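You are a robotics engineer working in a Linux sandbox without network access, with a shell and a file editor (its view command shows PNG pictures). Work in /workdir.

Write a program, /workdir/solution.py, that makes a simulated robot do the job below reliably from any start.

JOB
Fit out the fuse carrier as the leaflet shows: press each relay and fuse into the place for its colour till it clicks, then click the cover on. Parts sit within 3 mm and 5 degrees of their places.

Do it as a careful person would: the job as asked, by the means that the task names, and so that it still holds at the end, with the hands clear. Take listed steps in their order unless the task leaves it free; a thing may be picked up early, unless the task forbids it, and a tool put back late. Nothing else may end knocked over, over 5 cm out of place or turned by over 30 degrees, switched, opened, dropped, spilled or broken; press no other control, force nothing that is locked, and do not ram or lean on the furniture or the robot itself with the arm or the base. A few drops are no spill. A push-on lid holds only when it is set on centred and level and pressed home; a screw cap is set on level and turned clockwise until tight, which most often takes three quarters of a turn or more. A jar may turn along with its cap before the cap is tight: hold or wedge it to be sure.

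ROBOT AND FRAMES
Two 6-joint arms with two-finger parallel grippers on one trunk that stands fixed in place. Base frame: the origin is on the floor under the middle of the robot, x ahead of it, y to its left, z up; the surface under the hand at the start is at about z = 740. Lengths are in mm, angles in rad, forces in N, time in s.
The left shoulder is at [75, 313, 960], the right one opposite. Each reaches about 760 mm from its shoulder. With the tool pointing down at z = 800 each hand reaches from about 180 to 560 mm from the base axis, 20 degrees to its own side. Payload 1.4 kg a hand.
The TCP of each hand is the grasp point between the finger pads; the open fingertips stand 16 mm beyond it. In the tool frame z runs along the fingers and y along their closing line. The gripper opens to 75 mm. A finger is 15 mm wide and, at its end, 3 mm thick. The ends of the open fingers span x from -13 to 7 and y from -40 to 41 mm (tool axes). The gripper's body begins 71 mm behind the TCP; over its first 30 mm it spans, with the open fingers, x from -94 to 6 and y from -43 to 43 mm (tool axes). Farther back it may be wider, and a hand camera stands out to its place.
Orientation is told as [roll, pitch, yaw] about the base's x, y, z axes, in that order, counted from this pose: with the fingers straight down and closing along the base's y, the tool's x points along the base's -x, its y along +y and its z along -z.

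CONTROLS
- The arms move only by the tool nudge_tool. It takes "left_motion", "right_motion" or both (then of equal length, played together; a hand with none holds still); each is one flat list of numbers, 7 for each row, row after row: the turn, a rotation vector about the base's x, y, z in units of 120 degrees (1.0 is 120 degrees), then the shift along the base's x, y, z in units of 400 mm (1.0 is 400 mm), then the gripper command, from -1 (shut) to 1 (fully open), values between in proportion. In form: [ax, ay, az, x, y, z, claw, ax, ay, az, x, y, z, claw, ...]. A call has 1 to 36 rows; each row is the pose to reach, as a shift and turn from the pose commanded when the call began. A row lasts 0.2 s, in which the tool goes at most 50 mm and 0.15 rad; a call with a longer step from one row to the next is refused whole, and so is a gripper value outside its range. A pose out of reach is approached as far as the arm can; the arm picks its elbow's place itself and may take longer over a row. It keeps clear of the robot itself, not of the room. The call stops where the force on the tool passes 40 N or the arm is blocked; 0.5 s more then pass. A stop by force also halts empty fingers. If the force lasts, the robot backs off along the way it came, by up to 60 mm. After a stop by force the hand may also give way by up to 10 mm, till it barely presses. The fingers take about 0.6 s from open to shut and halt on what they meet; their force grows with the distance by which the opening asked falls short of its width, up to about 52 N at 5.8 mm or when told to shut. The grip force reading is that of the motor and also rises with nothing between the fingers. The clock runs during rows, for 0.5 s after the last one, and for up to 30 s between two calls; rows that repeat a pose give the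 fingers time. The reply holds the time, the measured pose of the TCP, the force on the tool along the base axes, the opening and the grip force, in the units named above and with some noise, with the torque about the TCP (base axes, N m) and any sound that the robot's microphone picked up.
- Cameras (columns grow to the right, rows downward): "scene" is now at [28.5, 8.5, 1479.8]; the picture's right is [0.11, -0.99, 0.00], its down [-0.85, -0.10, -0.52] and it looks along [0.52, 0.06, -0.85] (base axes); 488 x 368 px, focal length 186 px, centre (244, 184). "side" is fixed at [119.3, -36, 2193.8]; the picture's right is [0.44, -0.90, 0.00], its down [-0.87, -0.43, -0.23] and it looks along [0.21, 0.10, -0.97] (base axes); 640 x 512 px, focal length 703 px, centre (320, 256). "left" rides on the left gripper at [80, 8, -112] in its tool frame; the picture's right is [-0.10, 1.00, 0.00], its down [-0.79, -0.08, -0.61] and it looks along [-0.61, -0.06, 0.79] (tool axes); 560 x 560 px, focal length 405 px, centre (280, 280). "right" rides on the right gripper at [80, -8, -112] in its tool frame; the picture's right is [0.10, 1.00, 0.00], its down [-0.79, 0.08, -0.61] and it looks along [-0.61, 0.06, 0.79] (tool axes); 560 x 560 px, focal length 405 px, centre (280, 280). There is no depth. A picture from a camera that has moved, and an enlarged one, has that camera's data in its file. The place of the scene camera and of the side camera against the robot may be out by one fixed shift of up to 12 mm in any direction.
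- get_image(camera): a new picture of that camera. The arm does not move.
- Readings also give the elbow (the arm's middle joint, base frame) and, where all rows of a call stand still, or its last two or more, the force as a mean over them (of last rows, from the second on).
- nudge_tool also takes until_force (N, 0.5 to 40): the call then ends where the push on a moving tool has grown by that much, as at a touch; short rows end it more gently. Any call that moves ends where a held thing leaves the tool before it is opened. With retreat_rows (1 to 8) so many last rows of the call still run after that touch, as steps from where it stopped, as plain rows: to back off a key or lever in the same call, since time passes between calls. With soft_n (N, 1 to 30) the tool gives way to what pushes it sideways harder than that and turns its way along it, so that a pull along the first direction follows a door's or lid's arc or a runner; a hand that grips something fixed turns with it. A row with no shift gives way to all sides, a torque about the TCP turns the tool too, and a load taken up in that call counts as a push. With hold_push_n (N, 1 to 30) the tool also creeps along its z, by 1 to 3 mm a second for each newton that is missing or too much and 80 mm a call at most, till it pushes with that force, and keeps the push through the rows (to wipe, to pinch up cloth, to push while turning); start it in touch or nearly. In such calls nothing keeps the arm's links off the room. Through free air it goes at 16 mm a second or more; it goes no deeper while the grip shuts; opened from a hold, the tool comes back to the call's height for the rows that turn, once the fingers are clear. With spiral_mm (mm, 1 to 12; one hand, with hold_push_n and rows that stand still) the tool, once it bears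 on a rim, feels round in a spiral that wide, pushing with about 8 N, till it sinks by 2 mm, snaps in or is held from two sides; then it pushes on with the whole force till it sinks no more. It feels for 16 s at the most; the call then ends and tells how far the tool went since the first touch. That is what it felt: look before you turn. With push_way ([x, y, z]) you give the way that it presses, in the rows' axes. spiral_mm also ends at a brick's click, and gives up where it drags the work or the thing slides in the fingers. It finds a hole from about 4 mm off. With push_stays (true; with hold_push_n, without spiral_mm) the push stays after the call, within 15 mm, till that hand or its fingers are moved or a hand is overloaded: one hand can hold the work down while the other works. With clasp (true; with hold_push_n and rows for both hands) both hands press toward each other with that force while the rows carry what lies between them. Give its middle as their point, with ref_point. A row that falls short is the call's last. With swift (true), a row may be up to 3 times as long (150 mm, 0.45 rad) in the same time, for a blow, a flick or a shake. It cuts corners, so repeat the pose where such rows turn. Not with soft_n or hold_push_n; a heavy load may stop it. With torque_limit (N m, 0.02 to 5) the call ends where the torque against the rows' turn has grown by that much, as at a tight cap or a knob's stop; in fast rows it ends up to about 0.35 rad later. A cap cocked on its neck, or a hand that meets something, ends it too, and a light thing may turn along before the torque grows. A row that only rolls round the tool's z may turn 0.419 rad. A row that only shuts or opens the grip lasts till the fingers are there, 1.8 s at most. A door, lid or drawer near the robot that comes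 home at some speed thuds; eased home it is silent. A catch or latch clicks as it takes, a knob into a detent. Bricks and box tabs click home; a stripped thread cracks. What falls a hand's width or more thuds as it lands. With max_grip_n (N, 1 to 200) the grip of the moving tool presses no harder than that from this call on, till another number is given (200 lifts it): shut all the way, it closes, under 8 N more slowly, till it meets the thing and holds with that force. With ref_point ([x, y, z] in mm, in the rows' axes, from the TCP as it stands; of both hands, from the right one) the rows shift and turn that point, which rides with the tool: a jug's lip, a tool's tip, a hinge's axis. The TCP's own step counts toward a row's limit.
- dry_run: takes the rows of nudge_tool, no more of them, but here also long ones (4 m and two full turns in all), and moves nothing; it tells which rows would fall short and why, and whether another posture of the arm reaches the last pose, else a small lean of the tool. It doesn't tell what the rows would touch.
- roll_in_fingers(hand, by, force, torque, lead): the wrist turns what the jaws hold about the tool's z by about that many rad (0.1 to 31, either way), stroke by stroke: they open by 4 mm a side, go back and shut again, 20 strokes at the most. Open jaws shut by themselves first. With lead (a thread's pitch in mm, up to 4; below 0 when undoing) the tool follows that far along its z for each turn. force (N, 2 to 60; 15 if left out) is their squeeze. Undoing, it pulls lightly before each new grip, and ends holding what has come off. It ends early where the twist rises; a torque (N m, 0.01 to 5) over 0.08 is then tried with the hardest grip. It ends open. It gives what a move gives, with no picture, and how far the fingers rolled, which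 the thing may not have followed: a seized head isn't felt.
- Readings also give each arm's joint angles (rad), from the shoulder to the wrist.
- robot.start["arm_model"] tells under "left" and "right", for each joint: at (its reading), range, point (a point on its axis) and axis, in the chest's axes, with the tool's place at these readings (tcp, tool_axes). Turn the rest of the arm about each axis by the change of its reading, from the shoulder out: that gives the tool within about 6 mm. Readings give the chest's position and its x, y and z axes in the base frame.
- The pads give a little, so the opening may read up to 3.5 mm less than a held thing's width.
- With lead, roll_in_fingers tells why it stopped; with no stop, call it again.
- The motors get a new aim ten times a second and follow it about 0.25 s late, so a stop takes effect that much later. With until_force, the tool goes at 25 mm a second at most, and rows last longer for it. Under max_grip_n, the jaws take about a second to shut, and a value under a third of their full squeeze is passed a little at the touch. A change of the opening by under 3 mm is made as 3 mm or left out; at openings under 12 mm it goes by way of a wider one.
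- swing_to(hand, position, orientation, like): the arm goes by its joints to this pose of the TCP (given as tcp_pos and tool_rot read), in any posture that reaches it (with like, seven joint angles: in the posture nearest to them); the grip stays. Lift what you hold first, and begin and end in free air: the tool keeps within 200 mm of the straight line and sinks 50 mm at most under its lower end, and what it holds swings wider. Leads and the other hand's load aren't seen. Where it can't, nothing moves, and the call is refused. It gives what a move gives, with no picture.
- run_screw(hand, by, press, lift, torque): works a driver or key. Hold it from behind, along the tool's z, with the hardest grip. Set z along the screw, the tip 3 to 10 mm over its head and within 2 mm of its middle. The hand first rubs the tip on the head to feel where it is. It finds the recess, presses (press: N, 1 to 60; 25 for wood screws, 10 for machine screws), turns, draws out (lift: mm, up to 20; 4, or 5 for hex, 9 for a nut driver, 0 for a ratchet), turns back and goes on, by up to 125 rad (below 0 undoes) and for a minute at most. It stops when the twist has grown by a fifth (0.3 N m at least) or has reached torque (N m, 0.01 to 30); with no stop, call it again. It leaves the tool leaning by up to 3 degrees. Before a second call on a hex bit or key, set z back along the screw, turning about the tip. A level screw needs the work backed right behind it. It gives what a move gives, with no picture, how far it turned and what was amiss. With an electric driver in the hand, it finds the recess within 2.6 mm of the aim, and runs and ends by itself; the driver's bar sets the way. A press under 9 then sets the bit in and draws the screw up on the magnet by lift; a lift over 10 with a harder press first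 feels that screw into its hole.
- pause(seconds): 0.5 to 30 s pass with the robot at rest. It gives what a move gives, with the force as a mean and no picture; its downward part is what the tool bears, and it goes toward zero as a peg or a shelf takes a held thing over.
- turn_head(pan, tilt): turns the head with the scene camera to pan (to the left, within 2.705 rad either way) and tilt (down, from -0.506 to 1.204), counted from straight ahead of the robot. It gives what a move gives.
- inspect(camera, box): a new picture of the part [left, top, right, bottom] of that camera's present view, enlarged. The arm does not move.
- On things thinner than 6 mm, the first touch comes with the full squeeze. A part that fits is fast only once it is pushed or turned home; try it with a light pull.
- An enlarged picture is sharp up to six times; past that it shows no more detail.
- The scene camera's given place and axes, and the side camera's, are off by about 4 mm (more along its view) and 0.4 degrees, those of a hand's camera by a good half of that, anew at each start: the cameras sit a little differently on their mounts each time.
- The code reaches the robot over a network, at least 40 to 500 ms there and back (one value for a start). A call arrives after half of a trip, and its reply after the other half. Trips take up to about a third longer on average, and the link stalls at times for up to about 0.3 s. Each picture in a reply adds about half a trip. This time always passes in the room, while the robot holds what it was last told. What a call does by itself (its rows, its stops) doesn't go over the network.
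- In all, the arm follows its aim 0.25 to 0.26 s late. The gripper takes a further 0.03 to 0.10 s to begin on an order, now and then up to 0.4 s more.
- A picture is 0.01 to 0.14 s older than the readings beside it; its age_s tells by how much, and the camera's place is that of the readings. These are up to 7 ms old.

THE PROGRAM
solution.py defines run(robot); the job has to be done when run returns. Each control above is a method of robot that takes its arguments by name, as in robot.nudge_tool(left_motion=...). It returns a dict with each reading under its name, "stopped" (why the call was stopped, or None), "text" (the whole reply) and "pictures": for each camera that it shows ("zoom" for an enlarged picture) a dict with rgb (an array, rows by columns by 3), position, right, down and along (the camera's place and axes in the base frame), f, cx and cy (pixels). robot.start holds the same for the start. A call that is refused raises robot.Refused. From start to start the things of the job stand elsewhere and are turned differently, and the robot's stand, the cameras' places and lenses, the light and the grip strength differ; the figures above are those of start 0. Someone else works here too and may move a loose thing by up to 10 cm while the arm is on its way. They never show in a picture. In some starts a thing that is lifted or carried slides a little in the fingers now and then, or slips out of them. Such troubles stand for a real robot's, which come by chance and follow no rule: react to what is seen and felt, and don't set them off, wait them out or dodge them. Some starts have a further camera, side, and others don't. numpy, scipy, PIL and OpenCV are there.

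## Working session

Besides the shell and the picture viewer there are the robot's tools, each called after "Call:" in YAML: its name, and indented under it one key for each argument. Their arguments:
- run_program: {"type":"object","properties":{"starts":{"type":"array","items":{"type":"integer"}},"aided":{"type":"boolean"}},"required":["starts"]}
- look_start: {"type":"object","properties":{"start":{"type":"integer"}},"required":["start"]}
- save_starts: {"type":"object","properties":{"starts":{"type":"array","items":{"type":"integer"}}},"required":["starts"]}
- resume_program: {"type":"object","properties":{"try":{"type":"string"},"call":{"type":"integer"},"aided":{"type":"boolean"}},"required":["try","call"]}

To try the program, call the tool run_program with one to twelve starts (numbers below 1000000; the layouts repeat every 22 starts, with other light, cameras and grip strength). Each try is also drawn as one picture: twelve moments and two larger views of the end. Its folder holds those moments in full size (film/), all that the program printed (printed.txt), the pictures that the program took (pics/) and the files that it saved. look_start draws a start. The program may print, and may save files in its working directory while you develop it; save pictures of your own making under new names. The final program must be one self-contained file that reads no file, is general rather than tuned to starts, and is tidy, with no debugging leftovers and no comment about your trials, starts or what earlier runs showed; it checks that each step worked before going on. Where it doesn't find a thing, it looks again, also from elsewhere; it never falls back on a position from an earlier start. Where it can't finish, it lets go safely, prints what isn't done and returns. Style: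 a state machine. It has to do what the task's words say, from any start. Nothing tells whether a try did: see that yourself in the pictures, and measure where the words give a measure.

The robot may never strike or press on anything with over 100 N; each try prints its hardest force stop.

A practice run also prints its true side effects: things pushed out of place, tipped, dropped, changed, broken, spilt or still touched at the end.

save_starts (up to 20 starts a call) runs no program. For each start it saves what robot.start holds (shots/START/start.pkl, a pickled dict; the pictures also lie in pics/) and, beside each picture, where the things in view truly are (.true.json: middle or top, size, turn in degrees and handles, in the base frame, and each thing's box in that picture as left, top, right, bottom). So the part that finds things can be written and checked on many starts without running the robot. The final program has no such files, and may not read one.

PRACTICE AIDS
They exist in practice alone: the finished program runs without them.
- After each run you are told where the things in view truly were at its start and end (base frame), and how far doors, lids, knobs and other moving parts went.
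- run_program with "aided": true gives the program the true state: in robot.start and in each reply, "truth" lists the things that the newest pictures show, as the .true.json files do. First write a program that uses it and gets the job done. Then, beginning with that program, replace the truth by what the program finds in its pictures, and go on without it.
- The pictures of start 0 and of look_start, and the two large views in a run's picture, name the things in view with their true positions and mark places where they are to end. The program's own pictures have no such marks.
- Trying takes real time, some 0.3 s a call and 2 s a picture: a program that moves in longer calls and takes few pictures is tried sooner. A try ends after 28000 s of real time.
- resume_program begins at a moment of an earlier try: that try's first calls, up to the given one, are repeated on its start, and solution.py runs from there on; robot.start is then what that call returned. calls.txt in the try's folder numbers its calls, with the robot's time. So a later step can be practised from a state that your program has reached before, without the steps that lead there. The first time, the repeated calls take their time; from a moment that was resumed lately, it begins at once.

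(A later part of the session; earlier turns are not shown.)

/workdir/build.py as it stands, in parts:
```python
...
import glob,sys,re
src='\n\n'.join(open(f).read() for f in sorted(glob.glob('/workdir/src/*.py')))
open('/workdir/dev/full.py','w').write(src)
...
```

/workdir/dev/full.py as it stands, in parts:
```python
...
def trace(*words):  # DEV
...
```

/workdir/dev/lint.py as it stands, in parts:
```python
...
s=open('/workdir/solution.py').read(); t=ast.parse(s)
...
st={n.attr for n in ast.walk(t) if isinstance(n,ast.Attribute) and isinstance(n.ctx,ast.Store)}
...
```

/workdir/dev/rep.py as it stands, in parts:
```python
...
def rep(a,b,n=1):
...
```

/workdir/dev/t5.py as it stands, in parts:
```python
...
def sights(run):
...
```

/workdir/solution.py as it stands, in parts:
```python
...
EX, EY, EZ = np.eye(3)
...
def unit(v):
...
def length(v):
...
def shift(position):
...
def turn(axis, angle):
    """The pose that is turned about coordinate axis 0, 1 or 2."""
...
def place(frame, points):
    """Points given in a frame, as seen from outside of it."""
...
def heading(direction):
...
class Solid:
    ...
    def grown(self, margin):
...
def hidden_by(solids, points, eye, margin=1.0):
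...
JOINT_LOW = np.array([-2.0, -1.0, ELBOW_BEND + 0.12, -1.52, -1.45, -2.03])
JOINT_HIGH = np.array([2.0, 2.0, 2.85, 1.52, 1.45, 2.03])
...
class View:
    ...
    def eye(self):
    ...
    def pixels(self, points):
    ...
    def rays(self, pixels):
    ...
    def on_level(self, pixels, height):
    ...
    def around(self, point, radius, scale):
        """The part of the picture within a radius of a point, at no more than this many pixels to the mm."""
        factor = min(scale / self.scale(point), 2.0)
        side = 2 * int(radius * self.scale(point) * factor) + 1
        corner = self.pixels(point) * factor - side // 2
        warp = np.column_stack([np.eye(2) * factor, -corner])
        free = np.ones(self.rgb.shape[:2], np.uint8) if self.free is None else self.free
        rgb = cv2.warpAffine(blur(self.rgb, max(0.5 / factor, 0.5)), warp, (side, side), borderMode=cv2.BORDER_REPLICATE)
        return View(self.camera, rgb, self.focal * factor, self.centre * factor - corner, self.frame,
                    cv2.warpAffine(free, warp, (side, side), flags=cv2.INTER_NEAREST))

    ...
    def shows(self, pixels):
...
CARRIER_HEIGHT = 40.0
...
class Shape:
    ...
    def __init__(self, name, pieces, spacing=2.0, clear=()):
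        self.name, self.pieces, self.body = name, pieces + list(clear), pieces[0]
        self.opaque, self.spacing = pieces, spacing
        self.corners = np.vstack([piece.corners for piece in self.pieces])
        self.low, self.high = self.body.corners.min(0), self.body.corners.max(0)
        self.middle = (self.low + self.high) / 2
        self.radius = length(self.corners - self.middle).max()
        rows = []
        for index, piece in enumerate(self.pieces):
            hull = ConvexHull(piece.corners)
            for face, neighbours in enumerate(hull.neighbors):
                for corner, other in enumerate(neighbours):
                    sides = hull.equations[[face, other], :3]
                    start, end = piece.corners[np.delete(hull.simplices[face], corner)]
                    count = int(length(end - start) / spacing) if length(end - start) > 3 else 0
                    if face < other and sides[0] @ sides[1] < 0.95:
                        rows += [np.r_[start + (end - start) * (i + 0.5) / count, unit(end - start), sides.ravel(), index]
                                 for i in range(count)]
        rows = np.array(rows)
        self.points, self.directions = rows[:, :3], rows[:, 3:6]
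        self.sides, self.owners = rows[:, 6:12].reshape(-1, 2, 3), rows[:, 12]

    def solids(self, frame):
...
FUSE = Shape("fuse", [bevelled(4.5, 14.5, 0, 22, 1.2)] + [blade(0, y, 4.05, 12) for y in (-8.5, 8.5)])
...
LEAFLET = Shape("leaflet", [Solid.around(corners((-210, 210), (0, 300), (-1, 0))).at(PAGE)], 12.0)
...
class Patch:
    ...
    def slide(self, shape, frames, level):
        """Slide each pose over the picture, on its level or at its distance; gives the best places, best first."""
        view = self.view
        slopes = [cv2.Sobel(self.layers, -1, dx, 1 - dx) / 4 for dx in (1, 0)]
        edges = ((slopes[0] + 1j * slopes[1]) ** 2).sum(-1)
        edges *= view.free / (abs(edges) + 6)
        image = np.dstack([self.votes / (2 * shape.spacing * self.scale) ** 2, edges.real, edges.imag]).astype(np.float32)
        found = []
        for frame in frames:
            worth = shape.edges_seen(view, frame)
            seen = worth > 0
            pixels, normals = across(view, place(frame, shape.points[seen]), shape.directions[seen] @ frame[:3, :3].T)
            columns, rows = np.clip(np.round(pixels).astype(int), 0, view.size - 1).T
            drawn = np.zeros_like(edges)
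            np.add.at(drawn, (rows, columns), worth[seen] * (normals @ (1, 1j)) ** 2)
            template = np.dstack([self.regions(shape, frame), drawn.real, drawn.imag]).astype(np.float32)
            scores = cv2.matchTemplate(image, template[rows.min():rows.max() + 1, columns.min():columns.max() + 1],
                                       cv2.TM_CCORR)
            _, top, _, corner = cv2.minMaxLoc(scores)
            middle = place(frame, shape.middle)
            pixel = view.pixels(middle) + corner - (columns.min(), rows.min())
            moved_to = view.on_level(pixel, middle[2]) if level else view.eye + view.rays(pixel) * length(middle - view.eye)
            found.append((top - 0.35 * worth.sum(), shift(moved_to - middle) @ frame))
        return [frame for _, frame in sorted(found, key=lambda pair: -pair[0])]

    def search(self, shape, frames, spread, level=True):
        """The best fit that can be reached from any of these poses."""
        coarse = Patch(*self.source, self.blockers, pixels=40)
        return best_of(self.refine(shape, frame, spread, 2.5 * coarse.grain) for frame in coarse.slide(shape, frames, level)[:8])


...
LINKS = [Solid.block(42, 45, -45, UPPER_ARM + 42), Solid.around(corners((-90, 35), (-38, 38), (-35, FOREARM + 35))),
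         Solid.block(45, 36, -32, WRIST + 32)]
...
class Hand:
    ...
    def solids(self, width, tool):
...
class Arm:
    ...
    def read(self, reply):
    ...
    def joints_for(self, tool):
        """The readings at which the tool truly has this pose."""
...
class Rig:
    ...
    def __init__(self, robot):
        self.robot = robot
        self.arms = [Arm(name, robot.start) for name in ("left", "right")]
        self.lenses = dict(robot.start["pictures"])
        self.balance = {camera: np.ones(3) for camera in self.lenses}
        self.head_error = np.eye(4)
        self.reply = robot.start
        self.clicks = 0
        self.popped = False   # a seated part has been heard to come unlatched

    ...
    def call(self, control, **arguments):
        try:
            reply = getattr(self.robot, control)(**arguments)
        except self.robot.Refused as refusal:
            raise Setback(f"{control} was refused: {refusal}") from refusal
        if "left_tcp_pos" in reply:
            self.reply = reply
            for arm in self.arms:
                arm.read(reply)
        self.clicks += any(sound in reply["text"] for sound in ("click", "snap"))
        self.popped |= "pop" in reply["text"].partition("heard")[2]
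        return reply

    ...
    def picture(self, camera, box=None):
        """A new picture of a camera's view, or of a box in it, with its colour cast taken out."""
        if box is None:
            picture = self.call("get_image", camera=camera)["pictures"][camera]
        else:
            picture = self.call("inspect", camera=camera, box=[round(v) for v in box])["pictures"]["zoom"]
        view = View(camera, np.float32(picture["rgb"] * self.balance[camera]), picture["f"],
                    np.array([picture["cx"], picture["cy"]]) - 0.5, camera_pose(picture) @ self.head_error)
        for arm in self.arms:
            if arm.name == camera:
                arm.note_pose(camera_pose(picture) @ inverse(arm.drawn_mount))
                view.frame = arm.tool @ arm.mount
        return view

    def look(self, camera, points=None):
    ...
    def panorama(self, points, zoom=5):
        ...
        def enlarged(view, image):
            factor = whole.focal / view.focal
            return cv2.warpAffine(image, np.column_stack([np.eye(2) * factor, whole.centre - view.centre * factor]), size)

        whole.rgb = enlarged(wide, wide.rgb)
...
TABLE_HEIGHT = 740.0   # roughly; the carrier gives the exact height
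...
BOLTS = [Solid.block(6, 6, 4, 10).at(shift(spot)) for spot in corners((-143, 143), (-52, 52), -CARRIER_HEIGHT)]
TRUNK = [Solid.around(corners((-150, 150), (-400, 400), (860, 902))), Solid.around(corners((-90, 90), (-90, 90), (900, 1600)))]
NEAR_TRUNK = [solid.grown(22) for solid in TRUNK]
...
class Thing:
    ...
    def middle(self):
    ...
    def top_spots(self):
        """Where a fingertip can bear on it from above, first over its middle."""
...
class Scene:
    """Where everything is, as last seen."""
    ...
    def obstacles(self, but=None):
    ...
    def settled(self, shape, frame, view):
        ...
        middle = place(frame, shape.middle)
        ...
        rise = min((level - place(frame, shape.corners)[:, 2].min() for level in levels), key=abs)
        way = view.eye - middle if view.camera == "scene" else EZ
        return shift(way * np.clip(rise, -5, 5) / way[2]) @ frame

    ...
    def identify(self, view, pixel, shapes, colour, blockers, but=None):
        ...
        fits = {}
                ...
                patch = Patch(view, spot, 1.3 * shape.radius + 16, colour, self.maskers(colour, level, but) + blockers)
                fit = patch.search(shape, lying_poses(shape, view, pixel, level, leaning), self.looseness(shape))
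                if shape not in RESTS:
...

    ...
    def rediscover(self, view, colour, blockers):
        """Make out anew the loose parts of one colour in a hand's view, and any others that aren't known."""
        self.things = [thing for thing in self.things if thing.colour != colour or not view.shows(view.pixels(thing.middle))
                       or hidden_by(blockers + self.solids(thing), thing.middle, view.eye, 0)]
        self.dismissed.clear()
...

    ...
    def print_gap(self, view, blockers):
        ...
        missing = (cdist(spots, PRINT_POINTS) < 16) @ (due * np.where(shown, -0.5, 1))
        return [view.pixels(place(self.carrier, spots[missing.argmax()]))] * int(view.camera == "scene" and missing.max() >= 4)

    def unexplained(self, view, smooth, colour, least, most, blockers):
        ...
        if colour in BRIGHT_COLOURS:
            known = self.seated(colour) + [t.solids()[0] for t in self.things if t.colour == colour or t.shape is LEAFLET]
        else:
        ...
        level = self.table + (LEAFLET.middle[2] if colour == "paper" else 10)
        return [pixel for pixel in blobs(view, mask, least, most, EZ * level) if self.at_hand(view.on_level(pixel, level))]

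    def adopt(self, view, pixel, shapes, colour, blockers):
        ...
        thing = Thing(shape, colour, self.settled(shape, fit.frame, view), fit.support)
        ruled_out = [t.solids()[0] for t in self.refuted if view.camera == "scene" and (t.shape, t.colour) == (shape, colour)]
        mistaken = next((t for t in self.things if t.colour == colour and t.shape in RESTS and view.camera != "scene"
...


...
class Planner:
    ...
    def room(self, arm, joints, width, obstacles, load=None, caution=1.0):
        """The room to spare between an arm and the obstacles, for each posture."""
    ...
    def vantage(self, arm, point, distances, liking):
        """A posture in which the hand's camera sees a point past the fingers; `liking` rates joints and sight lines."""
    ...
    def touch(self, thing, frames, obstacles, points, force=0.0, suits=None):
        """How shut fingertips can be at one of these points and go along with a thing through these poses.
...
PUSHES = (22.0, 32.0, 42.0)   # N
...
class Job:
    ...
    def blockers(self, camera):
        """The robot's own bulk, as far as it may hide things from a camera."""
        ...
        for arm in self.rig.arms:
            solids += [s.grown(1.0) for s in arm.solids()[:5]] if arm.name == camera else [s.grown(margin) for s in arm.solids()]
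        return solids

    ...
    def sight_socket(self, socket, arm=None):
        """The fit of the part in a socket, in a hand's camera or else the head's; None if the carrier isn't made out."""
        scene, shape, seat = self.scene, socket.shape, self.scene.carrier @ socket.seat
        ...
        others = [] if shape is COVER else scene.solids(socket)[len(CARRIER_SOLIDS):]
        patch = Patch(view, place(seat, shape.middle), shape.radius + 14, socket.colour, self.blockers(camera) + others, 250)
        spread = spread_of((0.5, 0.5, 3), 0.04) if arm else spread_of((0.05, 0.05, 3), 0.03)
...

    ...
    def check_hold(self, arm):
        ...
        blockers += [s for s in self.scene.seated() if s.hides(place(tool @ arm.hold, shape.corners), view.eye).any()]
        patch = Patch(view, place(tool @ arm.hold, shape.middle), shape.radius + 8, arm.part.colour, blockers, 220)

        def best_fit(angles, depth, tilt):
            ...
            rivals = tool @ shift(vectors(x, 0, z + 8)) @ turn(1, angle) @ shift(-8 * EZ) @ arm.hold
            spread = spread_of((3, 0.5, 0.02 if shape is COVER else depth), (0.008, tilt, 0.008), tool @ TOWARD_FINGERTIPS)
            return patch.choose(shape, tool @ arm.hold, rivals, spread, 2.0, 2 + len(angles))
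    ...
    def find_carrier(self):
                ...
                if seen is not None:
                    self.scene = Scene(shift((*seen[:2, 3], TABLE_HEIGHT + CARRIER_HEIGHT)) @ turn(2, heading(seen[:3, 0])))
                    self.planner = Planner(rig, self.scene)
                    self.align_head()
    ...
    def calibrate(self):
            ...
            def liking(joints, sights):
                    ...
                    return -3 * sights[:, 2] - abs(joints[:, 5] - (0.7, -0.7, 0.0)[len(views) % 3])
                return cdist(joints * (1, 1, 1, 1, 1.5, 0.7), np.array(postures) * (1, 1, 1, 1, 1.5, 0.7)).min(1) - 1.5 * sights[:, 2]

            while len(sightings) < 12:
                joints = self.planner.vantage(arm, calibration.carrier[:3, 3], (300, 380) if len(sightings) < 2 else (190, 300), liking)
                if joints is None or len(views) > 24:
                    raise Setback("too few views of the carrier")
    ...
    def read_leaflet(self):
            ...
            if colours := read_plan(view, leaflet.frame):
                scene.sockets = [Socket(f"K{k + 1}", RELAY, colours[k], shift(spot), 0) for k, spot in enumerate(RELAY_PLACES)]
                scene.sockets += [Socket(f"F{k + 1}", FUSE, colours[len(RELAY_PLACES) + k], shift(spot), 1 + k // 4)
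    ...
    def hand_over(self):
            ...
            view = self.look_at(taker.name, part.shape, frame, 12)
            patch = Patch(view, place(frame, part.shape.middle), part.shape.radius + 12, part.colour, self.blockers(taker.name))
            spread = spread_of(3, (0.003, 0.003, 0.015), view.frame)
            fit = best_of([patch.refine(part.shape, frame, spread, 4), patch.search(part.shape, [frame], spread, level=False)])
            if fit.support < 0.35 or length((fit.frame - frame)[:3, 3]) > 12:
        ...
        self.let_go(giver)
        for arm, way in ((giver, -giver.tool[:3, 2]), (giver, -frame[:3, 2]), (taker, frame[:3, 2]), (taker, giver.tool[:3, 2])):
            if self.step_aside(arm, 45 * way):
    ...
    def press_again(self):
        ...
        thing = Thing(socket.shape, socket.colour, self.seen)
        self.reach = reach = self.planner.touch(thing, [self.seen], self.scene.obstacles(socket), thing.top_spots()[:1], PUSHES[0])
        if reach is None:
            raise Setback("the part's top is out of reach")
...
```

```bash
cd /workdir && cat src/k_planner.py
```

```text
# ----------------------------------------------------------------- planning

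HALF_TURNS = np.array([np.eye(4), turn(2, np.pi)])   # every part fits either way round
STANDOFF = 32.0   # how far short of its goal a hand stops to look
SIDE_GRIP = (58 * DEG, 215 * DEG)   # grips that leave a part's top free for the other hand


class Grips:
    """Ways to hold a thing, each as the tool's pose in the thing's frame."""

    def __init__(self, shape, tools):
        self.shape, self.tools = shape, tools
        self.axis = np.abs(tools[:, :3, 1]).argmax(1)   # along which the fingers close
        self.width = (shape.high - shape.low)[self.axis]
        self.angle = np.arctan2(tools[:, 2, 0], -tools[:, 2, 2])   # 0 straight from the top
        self.from_top = (self.angle > -57 * DEG) & (self.angle < 42 * DEG)
        self.from_side = (self.angle - SIDE_GRIP[0]) % (2 * np.pi) < SIDE_GRIP[1] - SIDE_GRIP[0]
        pad = corners(np.arange(-9, 7.1, 1.0), 0, np.arange(1.5, 15.6, 1.0))
        pad = pad[FINGER[0].distance(pad + EY) < 0.01]
        self.bite = (shape.body.distance(place(tools, pad)) < 0).mean(1)   # the pad's share that bears

    @staticmethod
    def of(arm):
        """The one grip that a hand has on its part."""
        return Grips(arm.part.shape, inverse(arm.hold)[None])

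    @staticmethod
    def usual(shape):
        angles = np.arange(-66, 31, 6) if shape is COVER else np.arange(-180, 180, 7.5)
        depths = {FUSE: (3.2, 1.8, 0), RELAY: (1, -3), COVER: (6, 2)}[shape]
        quarter, angle, depth = grid(np.arange(4) * np.pi / 2, angles * DEG, depths)
        spot = shape.middle - vectors(z=2.5 * np.sin(angle) ** 2)
        if shape is COVER:   # a hand that has to lean far takes the handle by its near end
            spot = shape.middle - vectors(x=16 * np.cos(quarter) ** 2 * (angle < -57 * DEG))
        return Grips(shape, turn(2, quarter) @ shift(spot) @ turn(1, angle) @ POINTING_DOWN
                     @ shift(vectors(z=depth) - FINGERTIP))


GRIPS = {shape: Grips.usual(shape) for shape in (FUSE, RELAY, COVER)}
LOAD_SKIN = {shape: np.vstack([skin(piece, 30 if shape is COVER else 12) for piece in shape.pieces]) for shape in GRIPS}


def load_skin(arm):
    return place(arm.hold, LOAD_SKIN[arm.part.shape]) if arm.part else None


def backed(tool, distance=STANDOFF):
    return tool @ shift(-distance * EZ)


def raised(tool, height):
    return shift(vectors(z=height)) @ tool


def short_of(tool, shape, distance=STANDOFF):
    """Where a hand stops on its way to a grip: back along its fingers, and as far above the cover's long handle."""
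    return raised(backed(tool, distance), distance * (1 + tool[..., 2, 2]) * (shape is COVER))


def cheapest(costs, surcharge, most=400, batch=16):
    """The index with the least cost once a slow surcharge is added, and that cost; None if there is none."""
    order = np.argsort(costs)[:min(most, np.isfinite(costs).sum())]
    best = None, np.inf
    for first in range(0, len(order), batch):
        chosen = order[first:first + batch]
        if costs[chosen[0]] > best[1] - 0.02:
            break
        totals = costs[chosen] + surcharge(chosen)
        if totals.min() < best[1]:
            best = chosen[totals.argmin()], totals.min()
    return best


def crowding(room, ample=5.0):
    """A cost for little room; infinite for none."""
    return np.where(room > 0, np.maximum(1 - room / ample, 0) ** 2, np.inf)


def nearby(solids, points):
    return [solid for solid in solids if solid.distance(points).min() < 120]


def screening(arm, tools, points, screens):
    """A cost, from 0 to 1, for points that the hand's camera doesn't see at each pose of the tool."""
    return hidden_by(screens, points, place(tools, arm.mount[None, :3, 3])).mean(1) ** 2


@dataclass
class Reach:
    """A planned pose of one hand on a thing."""
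    arm: Arm
    grip: np.ndarray   # the tool's pose in the thing's frame
    opening: float
    frame: np.ndarray = None   # where the thing is to be, if not where it is now
    force: float = 0.0         # with which shut fingertips bear down to slide it


class Planner:
    """Finds grips, postures and paths that are in reach and clear of everything."""

    def __init__(self, rig, scene):
        self.rig, self.scene = rig, scene
        self.random = np.random.default_rng(0)
        self.drags = []   # where each drag so far began, and its way

    def room(self, arm, joints, width, obstacles, load=None, caution=1.0):
        """The room to spare between an arm and the obstacles, for each posture."""
        frames = arm.frames_at(joints)
        hand = arm.hand.skin(width)
        margins = caution * (np.minimum(0.07 * (FINGERTIP[2] - hand[:, 2]), 10) + 0.5)
        rooms = [clearance(obstacles, place(frames[-1], hand)) - margins]
        rooms += [clearance(obstacles, place(frame, points)) - 8 for frame, points in zip(frames[2:], LINK_SKINS)]
        if load is not None:
            rooms.append(clearance(obstacles, place(frames[-1], load)) - 1)
        return np.concatenate(rooms, -1).min(-1)

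    def path(self, arm, goal):
        """A joint path through free air."""
        obstacles = self.scene.obstacles() + self.rig.other(arm).solids(loaded=True)

        def lifted(joints, height):
            tool = arm.tool_at(joints)
            inward = unit((arm.base - tool[:3, 3]) * (1, 1, 0))
            return np.clip(arm.joints_for(shift((EZ + 0.2 * inward) * height) @ tool), JOINT_LOW + 0.05, JOINT_HIGH - 0.05)

        def shortfall(stops):
            parts = [np.linspace(a, b, int(np.abs(b - a).max() / 0.05) + 2) for a, b in zip(stops, stops[1:])]
            joints = np.vstack(parts)
            room = self.room(arm, joints, arm.width, obstacles, load_skin(arm))
            way = np.r_[0, np.cumsum(length(np.diff(forward(arm.stand, joints)[:, :3, 3], axis=0)))]
            return (np.minimum(np.minimum(room[0] + 0.2 * way, room[-1] + 0.2 * (way[-1] - way)) - 4, 18) - room).max()

        ends = np.array([arm.joints, goal])
        routes = [[]] + [[lifted(end, height) for end, height in zip(ends, heights) if height]
                         for heights in ((0, 60), (60, 0), (60, 60), (130, 130))]
        routes += [[lifted(ends[0], 60 * (k % 2)), ends.mean(0) + self.random.normal((0, -0.4, 0.2, 0, 0, 0), 0.3),
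                    lifted(goal, 60 * (k // 2 % 2))] for k in range(24)]
        best = np.inf, None
        for route in routes:
            route = [np.clip(stop, JOINT_LOW + 0.02, JOINT_HIGH - 0.02) for stop in route] + [goal]
            best = min(best, (shortfall([arm.joints] + route), route), key=lambda pair: pair[0])
            if best[0] <= 0:
                break
        trace("  path", arm.name, len(best[1]), best[0])
        if best[0] > 10:
            raise Setback("no clear path")
        return best[1]

    def vantage(self, arm, point, distances, liking):
        """A posture in which the hand's camera sees a point past the fingers; `liking` rates joints and sight lines."""
        count = 1500
        yaw, pitch, roll = self.random.uniform((-2.0, -0.8, -0.7), (2.0, 0.6, 0.7), (count, 3)).T
        turned = turn(2, heading(point - arm.base) + yaw) @ turn(1, pitch) @ turn(0, roll) @ POINTING_DOWN
        sights = place(turned, unit(np.array([-0.33, 0, 0.95])))
        eyes = point - sights * self.random.uniform(*distances, (count, 1))
        joints = arm.joints_for(shift(eyes - place(turned, arm.mount[:3, 3])) @ turned)
        obstacles = self.scene.obstacles() + self.rig.other(arm).solids()
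        index, _ = cheapest(0.3 * arm.awkwardness(joints) - liking(joints, sights),
                            lambda some: crowding(self.room(arm, joints[some], arm.width, obstacles) - 24))
        return None if index is None else joints[index]

    def lookout(self, arm, tool, thing):
        """The posture in which a hand stops to look at a thing: short of it, and high enough to see it past the others."""
        tools = raised(short_of(tool, thing.shape), np.array([0, 25, 50, 80]))
        joints = arm.joints_for(tools)
        costs = screening(arm, tools, thing.solids()[0].corners, self.scene.solids(thing)) + (0, 0.2, 0.25, 0.3)
        return joints[np.argmin(costs + (joint_room(joints) < -0.02))]

    def seatings(self, arm, grips, socket):
        """For each grip, the cost of pressing the part home with it, and the seat's pose that goes with that."""
        seats = socket.seat @ HALF_TURNS
        costs = np.full((2, len(grips.tools)), np.inf)
        obstacles = self.scene.obstacles(socket) if socket.shape is not COVER else NEAR_TRUNK + [
            solid for leaflet in self.scene.all_of(LEAFLET) for solid in leaflet.solids()]
        for seat, cost in zip(seats, costs):
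            tools = self.scene.carrier @ seat @ grips.tools
            joints = arm.joints_for(tools)
            rough = (2 * arm.awkwardness(joints) + arm.awkwardness(arm.joints_for(raised(tools, 50))) + 1 - grips.bite
                     + grips.angle ** 2 + 0.3 * (grips.width > 50))
            for width in set(grips.width):
                some = np.isfinite(rough) & grips.from_top & (grips.width == width) & (joints[:, 2] > ELBOW_BEND + 0.4)
                cost[some] = rough[some] + crowding(self.room(arm, joints[some], width + 8, obstacles))
        return costs.min(0), seats[costs.argmin(0)]

    def steps_to_go(self, socket):
        """For each arm and usual grip, about how many more holds it takes to seat the part."""
        grips = GRIPS[socket.shape]
        seatings = {arm: self.seatings(arm, grips, socket)[0] for arm in self.rig.arms}
        crosswise = {arm: np.array([costs[grips.axis != axis].min() for axis in (0, 1)])[grips.axis]
                     for arm, costs in seatings.items()}
        steps = {}
        for arm in self.rig.arms:
            taken = crosswise[self.rig.other(arm)]
            options = [0.3 * seatings[arm], np.where(np.isfinite(np.minimum(taken, crosswise[arm])), 3.0, 5.0)]
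            if socket.shape is not COVER:
                options.append(np.where(grips.from_side, np.minimum(1 + 0.2 * taken, 3), np.inf)
                               + np.maximum(80 * DEG - abs(grips.angle), 0))
            if socket.shape is RELAY:
                options.append(np.where(grips.from_top, 2.5, np.inf))
            steps[arm] = np.min(options, 0) + sum((grips.axis == held.axis) * np.exp(8 * np.cos(grips.angle - held.angle) - 8)
                                                  for holder, held in socket.dead_ends[1:] if holder is arm)
        return steps

    def pick(self, thing, steps, frame=None, most=400):
        """The best way to pick a thing up where it lies, or at a given pose, and its cost."""
        grips, frame = GRIPS[thing.shape], thing.frame if frame is None else frame
        obstacles = self.scene.obstacles(thing)
        ground = [obstacles.pop()] + thing.shape.solids(frame)[1:] * (thing.shape is COVER)
        tools, body = frame @ grips.tools, place(frame, thing.shape.body.corners)
        standoffs = short_of(tools, thing.shape)
        screens = nearby(obstacles, body)
        best = None, np.inf
        for arm, gap in itertools.product(self.rig.arms, (6.0, 3.0)):
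            joints, before = arm.joints_for(tools), arm.joints_for(standoffs)

            def surcharge(some):
                out = 3 * screening(arm, standoffs[some], body, screens)
                for width in set(grips.width[some]):
                    same = grips.width[some] == width
                    at, off, opening = joints[some[same]], before[some[same]], width + 2 * gap
                    out[same] += (1.5 * crowding(self.room(arm, np.array([at, off]), opening, obstacles).min(0))
                                  + crowding(self.room(arm, at, opening, ground) + 0.5, 0.5))
                return out

            costs = (steps[arm] + 0.6 * (arm.awkwardness(joints) + arm.awkwardness(before)) + 0.4 * (gap < 5)
                     + 0.2 / np.maximum(grips.bite, 1e-3) + 2 * (1 + tools[:, 2, 2]))
            costs[(grips.bite < 0.15) | (tools[:, 2, 2] > -0.38)] = np.inf
            index, cost = cheapest(np.where(costs < best[1], costs, np.inf), surcharge, most)
            if cost < best[1]:
                best = Reach(arm, grips.tools[index], grips.width[index] + 2 * gap), cost
        return best

    def put_down(self, arm, steps):
        """A free spot on the table for the held thing, from where it can be picked up best."""
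        thing, grips = arm.part, GRIPS[arm.part.shape]
        shape, scene = thing.shape, self.scene
        spots = corners(np.arange(230, 700, 22), np.arange(-560, 561, 22), scene.table)
        ring = place(turn(2, np.arange(8) * np.pi / 4), 60 * EX)
        free = clearance(scene.solids(), spots + 3 * EZ, 80)
        keep = (free > min(shape.radius + 8, 65)) & scene.bare(spots) & (
            scene.bare(spots[:, None] + ring) | (clearance(scene.solids(), spots[:, None] + ring, 80) < 70)).all(1)
        if not keep.any():
            raise Setback("no free spot on the table")
        rests = np.array([rest @ half for rest in RESTS.get(shape, [np.eye(4)]) for half in HALF_TURNS])
        rests = rests[(rests @ inverse(arm.hold))[:, 2, 2] < (0 if shape is COVER else -0.45)]
        count = 9000
        spot, rest = self.random.choice(np.flatnonzero(keep), count), self.random.choice(rests, count)
        frames = shape.resting(shift(spots[spot]) @ turn(2, self.random.uniform(0, 2 * np.pi, count)) @ rest
                               @ shift(-shape.middle), scene.table)
        tools = frames @ inverse(arm.hold)
        joints = arm.joints_for(tools)
        costs = (arm.awkwardness(joints) + arm.awkwardness(arm.joints_for(raised(tools, STANDOFF))) - free[spot] / 100
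                 + length(spots[spot] - (350, 0, scene.table)) / 800 + 1.2 * (shape is FUSE) * (abs(rest[:, 2, 0]) < 0.9))
        onward = np.full(count, 9.0)
        for picker in self.rig.arms:
            square = (np.abs(np.sin(2 * grips.angle)) < 0.01) | (grips.angle < 0) & grips.from_top
            order = np.argsort(np.where(square, steps[picker] - 0.01 * grips.bite, np.inf))[:square.sum()]
            _, firsts = np.unique(grips.tools[order, :3, :3].round(2) + 0.0, axis=0, return_index=True)
            for index in order[firsts]:
                tools = frames @ grips.tools[index]
                steep = tools[:, 2, 2] < np.where(rest[:, 2, 2] > 0.9, -0.55, -0.75)
                some = np.isfinite(costs) & steep & (onward > steps[picker][index])
                effort = steps[picker][index] + picker.awkwardness(picker.joints_for(tools[some]))
                onward[some] = np.minimum(onward[some], effort)
        solids = scene.solids()

        def surcharge(some):
            return (crowding(self.room(arm, joints[some], arm.width + 14, solids + NEAR_TRUNK), 15)
                    + crowding(self.room(arm, joints[some], arm.width, scene.obstacles()[-1:]) + 3, 1)
                    + crowding(clearance(solids, place(frames[some], LOAD_SKIN[shape])).min(1) - 8, 25))

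        options = []
        while len(options) < 8 and (choice := cheapest(costs + onward, surcharge, 3000, 64))[0] is not None:
            index, cost = choice
            excess = min(self.pick(thing, steps, frames[index], 100)[1], 9) - onward[index]
            trace("  put down", cost, onward[index], excess)
            options.append((cost + excess, index))
            if excess < 1.3:
                break
            costs[length(spots[spot] - spots[spot[index]]) < 50] = np.inf
        if not options:
            raise Setback("no free spot in reach")
        return frames[min(options)[1]]

    def handover(self, giver, wanted):
        """Where the other hand can take the held part with one of the usual grips, rated by `wanted`."""
        taker, shape = self.rig.other(giver), giver.part.shape
        usual, held = GRIPS[shape].tools, Grips.of(giver)
        eased = shift(2 * EZ - 3 * unit(usual[:, :3, 0] * (1, 1, 0))) @ usual   # farther from the giving fingers
        grips, wanted = Grips(shape, np.vstack([usual, eased])), np.r_[wanted, wanted + 0.15]
        giving = [solid for width in held.width[0] + np.array([0, 10]) for solid in giver.hand.solids(width, held.tools[0])]
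        wanted = np.where(grips.axis != held.axis[0], wanted, np.inf)
        for index in np.flatnonzero(np.isfinite(wanted)):
            tool, opening = grips.tools[index], grips.width[index] + 12
            leaving = place(np.array([backed(held.tools[0], d) for d in (0, 20, 45)]), giver.hand.skin(held.width[0]))
            gap = min(clearance(giving, place(np.array([tool, backed(tool)]), taker.hand.skin(opening))).min(),
                      clearance(taker.hand.solids(opening, tool), leaving).min())
            wanted[index] += 2 * crowding(gap, 6)
        count = 30000
        spots = self.random.uniform((260, -260, 60), (520, 260, 200), (count, 3)) + EZ * self.scene.table
        yaw, pitch, roll = self.random.uniform((-1.4, -1.5, -np.pi), (1.4, 0.3, np.pi), (count, 3)).T
        tools = (shift(spots) @ turn(2, heading(spots - giver.base) + yaw) @ turn(1, pitch) @ turn(2, roll)
                 @ POINTING_DOWN)
        gives, frames = giver.joints_for(tools), tools @ giver.hold
        base = (giver.awkwardness(gives) + giver.awkwardness(giver.joints_for(backed(tools, 45)))
                + (spots[:, 2] - self.scene.table) / 200
                + 1 - clearance(self.scene.tops(), spots * (1, 1, 0) + EZ * (self.scene.table + 2), 70) / 70)
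        gives, frames, base = (a[np.isfinite(base)] for a in (gives, frames, base))
        obstacles = self.scene.obstacles()
        best = None, np.inf
        for index in np.argsort(wanted)[:min(9, np.isfinite(wanted).sum())]:
            tools, opening = frames @ grips.tools[index], grips.width[index] + 12
            takes = taker.joints_for(np.array([tools, backed(tools)]))

            def surcharge(some):
                apart = [min(self.room(taker, takes[:, k], opening, giver.solids(gives[k])[-len(LINKS):]).min(),
                             self.room(giver, gives[k], giver.width, taker.solids(takes[0, k])[-len(LINKS):])) for k in some]
                return crowding(np.min([self.room(taker, takes[:, some], opening, obstacles).min(0), apart,
                                        self.room(giver, gives[some], giver.width, obstacles)], 0) - 10, 15)

            costs = wanted[index] + base + taker.awkwardness(takes).sum(0)
            choice, cost = cheapest(np.where(costs < best[1], costs, np.inf), surcharge, 200)
            if cost < best[1]:
                best = Reach(taker, grips.tools[index], opening, frames[choice]), cost
        trace("  handover", best[1], np.sort(wanted)[:3])
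        return best[0]

    def touch(self, thing, frames, obstacles, points, force=0.0, suits=None):
        """How shut fingertips can be at one of these points and go along with a thing through these poses.

        `suits` tells which turns of the tool will do. Unless they bear down, the fingers begin clear of the thing.
        """
        spot, yaw, lean, roll = grid(range(len(points)), np.arange(-40, 41, 10) * DEG, np.arange(0, 73, 4) * DEG,
                                     np.arange(-105, 106, 15) * DEG)
        body = thing.solids()[0].corners
        screens = nearby(obstacles[:-1], body)
        best = None, np.inf
        for arm in self.rig.arms:
            turned = turn(2, heading(thing.middle - arm.base) + yaw) @ turn(1, -lean) @ turn(2, roll) @ POINTING_DOWN
            ends = place(turned, corners((-3, 6), (-2.5, 2.5), FINGERTIP[2]))
            bearing = np.exp(ends[..., 2:].min(1, keepdims=True) - ends[..., 2:])
            tools = shift(points[spot] - (ends * bearing).sum(1) / bearing.sum(1)) @ turned
            joints = arm.joints_for(np.array(frames)[:, None] @ inverse(thing.frame) @ tools)
            costs = arm.awkwardness(joints).mean(0) + lean ** 2 + 0.1 * abs(roll) + 0.05 * spot

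            def surcharge(some):
                room = 3 * clearance([] if force else thing.solids(), place(tools[some], arm.hand.skin(0))).min(1) - 4
                for postures in joints[:, some]:
                    clear = room > 0
                    room[clear] = np.minimum(room[clear], self.room(arm, postures[clear], 0, obstacles, caution=0.4) + 1)
                return crowding(room, 8) + 2 * screening(arm, backed(tools[some]), body, screens)

            costs = np.where((costs < best[1]) & (suits is None or suits(turned[:, :3, :3])), costs, np.inf)
            index, cost = cheapest(costs, surcharge, 800, 32)
            if cost < best[1]:
                best = Reach(arm, inverse(thing.frame) @ tools[index], 0.0, frames[-1], force), cost
        return best[0]

    def stroke(self, thing, way, far, obstacles, attempt):
        """How shut fingertips can slide a thing: by friction on its top, hooked over its far edge, or from behind."""
        frames = shift(np.outer(np.linspace(0, far + 12, far // 12 + 2), way)) @ thing.frame   # the arm trails its aim
        solids, force = thing.solids(), 3 + 3 * WEIGHTS[thing.shape]
        line = thing.middle - np.outer(np.arange(200), way)
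        edge = np.flatnonzero(solids[0].distance(line) < 0).max()
        hook = vectors(*line[edge + 7, :2], solids[0].corners[:, 2].max() - 1)
        line[:, 2] = min(solid.corners[:, 2].min() for solid in solids) + (4 if thing.shape is FUSE else 9)
        behind = line[np.flatnonzero(clearance(solids, line) < 6).max(initial=0)::7][:3]

        def pads_down(turned):   # only the pads' ends have the friction to drag with
            return (abs(unit(thing.frame[:3, :3] @ np.round(thing.frame[2, :3])) @ turned)[:, :2] < 0.52).all(1)

        def leaning_over(turned):
            return (turned[:, 2, 2] > -0.85) & (unit(turned[:, :2, 2]) @ way[:2] < -0.8)

        def facing(turned):   # the fingers' back edge is slanted and would push the thing aside
            return (way @ turned)[:, 0] > -0.4

        methods = [(thing.top_spots(), force, pads_down), (hook[None], 2.0, leaning_over), (behind, 0.0, facing)]
        reaches = (self.touch(thing, frames, obstacles, *method) for method in methods[::-1 if attempt % 2 else 1])
        return next(filter(None, reaches), None)

    def way_out(self, thing, spots):
        """How far a thing would have to slide from each of these spots, round the others, to lie free and near."""
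        cell, corner = 10.0, WORK_AREA.min(0)
        xs, ys = (np.arange(0, span, cell) for span in np.ptp(WORK_AREA[:, :2], axis=0))
        cells = corner + vectors(*np.meshgrid(xs, ys, indexing="ij"), 3)
        gaps = clearance(self.scene.solids(thing), cells, 110) - min(0.6 * thing.shape.radius, 65)
        away = np.min([length((cells - arm.base)[..., :2]) for arm in self.rig.arms], 0)
        toll = cell * (20 * np.exp(-np.maximum(gaps, 0) / 6) + np.exp((away - 680) / 30))
        to_go = np.where((gaps > 35) & (away < 540), 0, 1e4)
        for _ in range(60):
            to_go = np.minimum(to_go, grey_erosion(to_go, structure=-cell * np.hypot(*np.mgrid[-1:2, -1:2])) + toll)
        return map_coordinates(to_go, (spots - corner)[:, :2].T / cell, order=1, mode="nearest")

    def drag(self, thing, steps):
        """How to slide a thing with the fingertips to where it can be picked up, or at least nearer to there."""
        solids, obstacles = self.scene.solids(thing), self.scene.obstacles(thing)
        points = place(thing.frame, LOAD_SKIN[thing.shape])
        tight = min(clearance(solids, points).min() - 1.5, 2)
        angle, far = grid(np.arange(24) * np.pi / 12, (20, 40, 80, 130))
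        ways = vectors(np.cos(angle), np.sin(angle))
        moves = ways * far[:, None]
        gaps = clearance(solids, points + (np.linspace(0, 1, 12)[:, None, None] * moves)[..., None, :]).min(-1)
        to_go = self.way_out(thing, thing.middle + np.vstack([moves, np.zeros(3)]))
        costs = to_go[:-1] / 100 + abs(far - 40) / 200 - gaps[-1] / 40 + 3 * (gaps.min(0) < tight)
        futile = [way for spot, way in self.drags if length(spot - thing.middle) < 10]
        costs += sum(np.exp(8 * (ways @ way - 1)) for way in futile[1:])
        fallback = None
        for rank, index in enumerate(k for k in np.argsort(costs) if to_go[k] < to_go[-1] + 5):
            if fallback and rank >= 14:
                break
            reach = self.stroke(thing, ways[index], far[index], obstacles, len(futile))
            if reach and self.pick(thing, steps, shift(moves[index]) @ thing.frame, 60)[0]:
                return reach
            fallback = fallback or reach
        return fallback
```

```bash
cd /workdir && cp solution.py /tmp/before.py && cd dev && cat > e1.py <<'E'
from rep import *
import glob
def wrap(before,after):
    """break a line between two pieces of text, aligning with the innermost open bracket"""
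    key=before+' '+after
    hits=[(f,open(f).read().split('\n')) for f in glob.glob('/workdir/src/*.py')]
    hits=[(f,L,i) for f,L in hits for i,l in enumerate(L) if key in l and len(l)>120 and not l.lstrip().startswith('trace(')]
    assert len(hits)==1,(key,len(hits))
    f,L,i=hits[0]; l=L[i]; cut=l.index(key)+len(before); st=[]
    for k,ch in enumerate(l[:cut]):
        if ch in '([{': st.append(k)
        elif ch in ')]}' and st: st.pop()
    ind=st[-1]+1 if st else len(l)-len(l.lstrip())-1
    L[i:i+1]=[l[:cut],' '*ind+l[cut+1:]]; open(f,'w').write('\n'.join(L))
wrap('(side, side),','borderMode')
rep('''                        rows += [np.r_[start + (end - start) * (i + 0.5) / count, unit(end - start), sides.ravel(), index]
                                 for i in range(count)]''','''                        rows += [np.r_[start + (end - start) * (i + 0.5) / count, unit(end - start), sides.ravel(),
                                       index] for i in range(count)]''')
wrap('self.scale) ** 2,','edges.real')
rep('''            moved_to = view.on_level(pixel, middle[2]) if level else view.eye + view.rays(pixel) * length(middle - view.eye)
''','''            moved_to = (view.on_level(pixel, middle[2]) if level
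                        else view.eye + view.rays(pixel) * length(middle - view.eye))
''')
wrap('coarse.grain)','for frame')
rep('''            return cv2.warpAffine(image, np.column_stack([np.eye(2) * factor, whole.centre - view.centre * factor]), size)
''','''            warp = np.column_stack([np.eye(2) * factor, whole.centre - view.centre * factor])
            return cv2.warpAffine(image, warp, size)
''')
wrap('(860, 902))),','Solid')
rep('''        self.things = [thing for thing in self.things if thing.colour != colour or not view.shows(view.pixels(thing.middle))
                       or hidden_by(blockers + self.solids(thing), thing.middle, view.eye, 0)]''','''        self.things = [t for t in self.things if t.colour != colour or not view.shows(view.pixels(t.middle))
                       or hidden_by(blockers + self.solids(t), t.middle, view.eye, 0)]''')
rep('''        return [view.pixels(place(self.carrier, spots[missing.argmax()]))] * int(view.camera == "scene" and missing.max() >= 4)
''','''        if view.camera != "scene" or missing.max() < 4:
            return []
        return [view.pixels(place(self.carrier, spots[missing.argmax()]))]
''')
wrap('for t in self.things','if t.colour == colour or t.shape is LEAFLET')
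wrap('EZ * level)','if self.at_hand')
wrap('for t in self.refuted','if view.camera')
rep('''            return np.clip(arm.joints_for(shift((EZ + 0.2 * inward) * height) @ tool), JOINT_LOW + 0.05, JOINT_HIGH - 0.05)
''','''            joints = arm.joints_for(shift((EZ + 0.2 * inward) * height) @ tool)
            return np.clip(joints, JOINT_LOW + 0.05, JOINT_HIGH - 0.05)
''')
rep('"""The posture in which a hand stops to look at a thing: short of it, and high enough to see it past the others."""','"""The posture in which a hand stops to look at a thing: short of it, and high enough to see past the others."""')
rep('''            steps[arm] = np.min(options, 0) + sum((grips.axis == held.axis) * np.exp(8 * np.cos(grips.angle - held.angle) - 8)
                                                  for holder, held in socket.dead_ends[1:] if holder is arm)
''','''            tried = sum((grips.axis == held.axis) * np.exp(8 * np.cos(grips.angle - held.angle) - 8)
                        for holder, held in socket.dead_ends[1:] if holder is arm)
            steps[arm] = np.min(options, 0) + tried
''')
rep('''/ 800 + 1.2 * (shape is FUSE)''','''/ 800
                 + 1.2 * (shape is FUSE)''')
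wrap('np.array([0, 10])','for solid')
rep('''taker.solids(takes[0, k])[-len(LINKS):])) for k in some]''','''taker.solids(takes[0, k])[-len(LINKS):]))
                         for k in some]''')
wrap('np.minimum(room[clear],','self.room')
rep('''            solids += [s.grown(1.0) for s in arm.solids()[:5]] if arm.name == camera else [s.grown(margin) for s in arm.solids()]
''','''            if arm.name == camera:
                solids += [solid.grown(1.0) for solid in arm.solids()[:5]]
            else:
                solids += [solid.grown(margin) for solid in arm.solids()]
''')
rep("in a hand's camera or else the head's; None if the carrier isn't made out.","in a hand's camera or the head's; None if the carrier isn't made out.")
wrap('socket.colour,','self.blockers(camera) + others')
wrap('(0.008, tilt, 0.008),','tool @')
rep('''                    self.scene = Scene(shift((*seen[:2, 3], TABLE_HEIGHT + CARRIER_HEIGHT)) @ turn(2, heading(seen[:3, 0])))
''','''                    top = (*seen[:2, 3], TABLE_HEIGHT + CARRIER_HEIGHT)
                    self.scene = Scene(shift(top) @ turn(2, heading(seen[:3, 0])))
''')
rep('''                return cdist(joints * (1, 1, 1, 1, 1.5, 0.7), np.array(postures) * (1, 1, 1, 1, 1.5, 0.7)).min(1) - 1.5 * sights[:, 2]
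''','''                weights = np.array([1, 1, 1, 1, 1.5, 0.7])
                return cdist(joints * weights, postures * weights).min(1) - 1.5 * sights[:, 2]
''')
rep('''                joints = self.planner.vantage(arm, calibration.carrier[:3, 3], (300, 380) if len(sightings) < 2 else (190, 300), liking)
''','''                distances = (300, 380) if len(sightings) < 2 else (190, 300)
                joints = self.planner.vantage(arm, calibration.carrier[:3, 3], distances, liking)
''')
wrap('shift(spot), 0)','for k, spot')
wrap('part.colour,','self.blockers(taker.name)')
wrap('spread, 4),','patch.search')
wrap('(giver, -frame[:3, 2]),','(taker')
rep('''        self.reach = reach = self.planner.touch(thing, [self.seen], self.scene.obstacles(socket), thing.top_spots()[:1], PUSHES[0])
''','''        obstacles = self.scene.obstacles(socket)
        self.reach = reach = self.planner.touch(thing, [self.seen], obstacles, thing.top_spots()[:1], PUSHES[0])
''')
rep('self.reply = robot.start\n','self.reply = robot.start  # DEV\n')
rep('self.reply = reply\n','self.reply = reply  # DEV\n')
E
python e1.py && cd .. && python build.py && python dev/lint.py && awk 'length>120' solution.py; grep -n "#" solution.py | grep -i -E "start [0-9]|trial|run |earlier|practice" 
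```

```text
unused: []
attrs never read: set()
2594 lines; [(120, 0), (125, 0), (130, 0), (135, 0), (140, 0)]
[]
```

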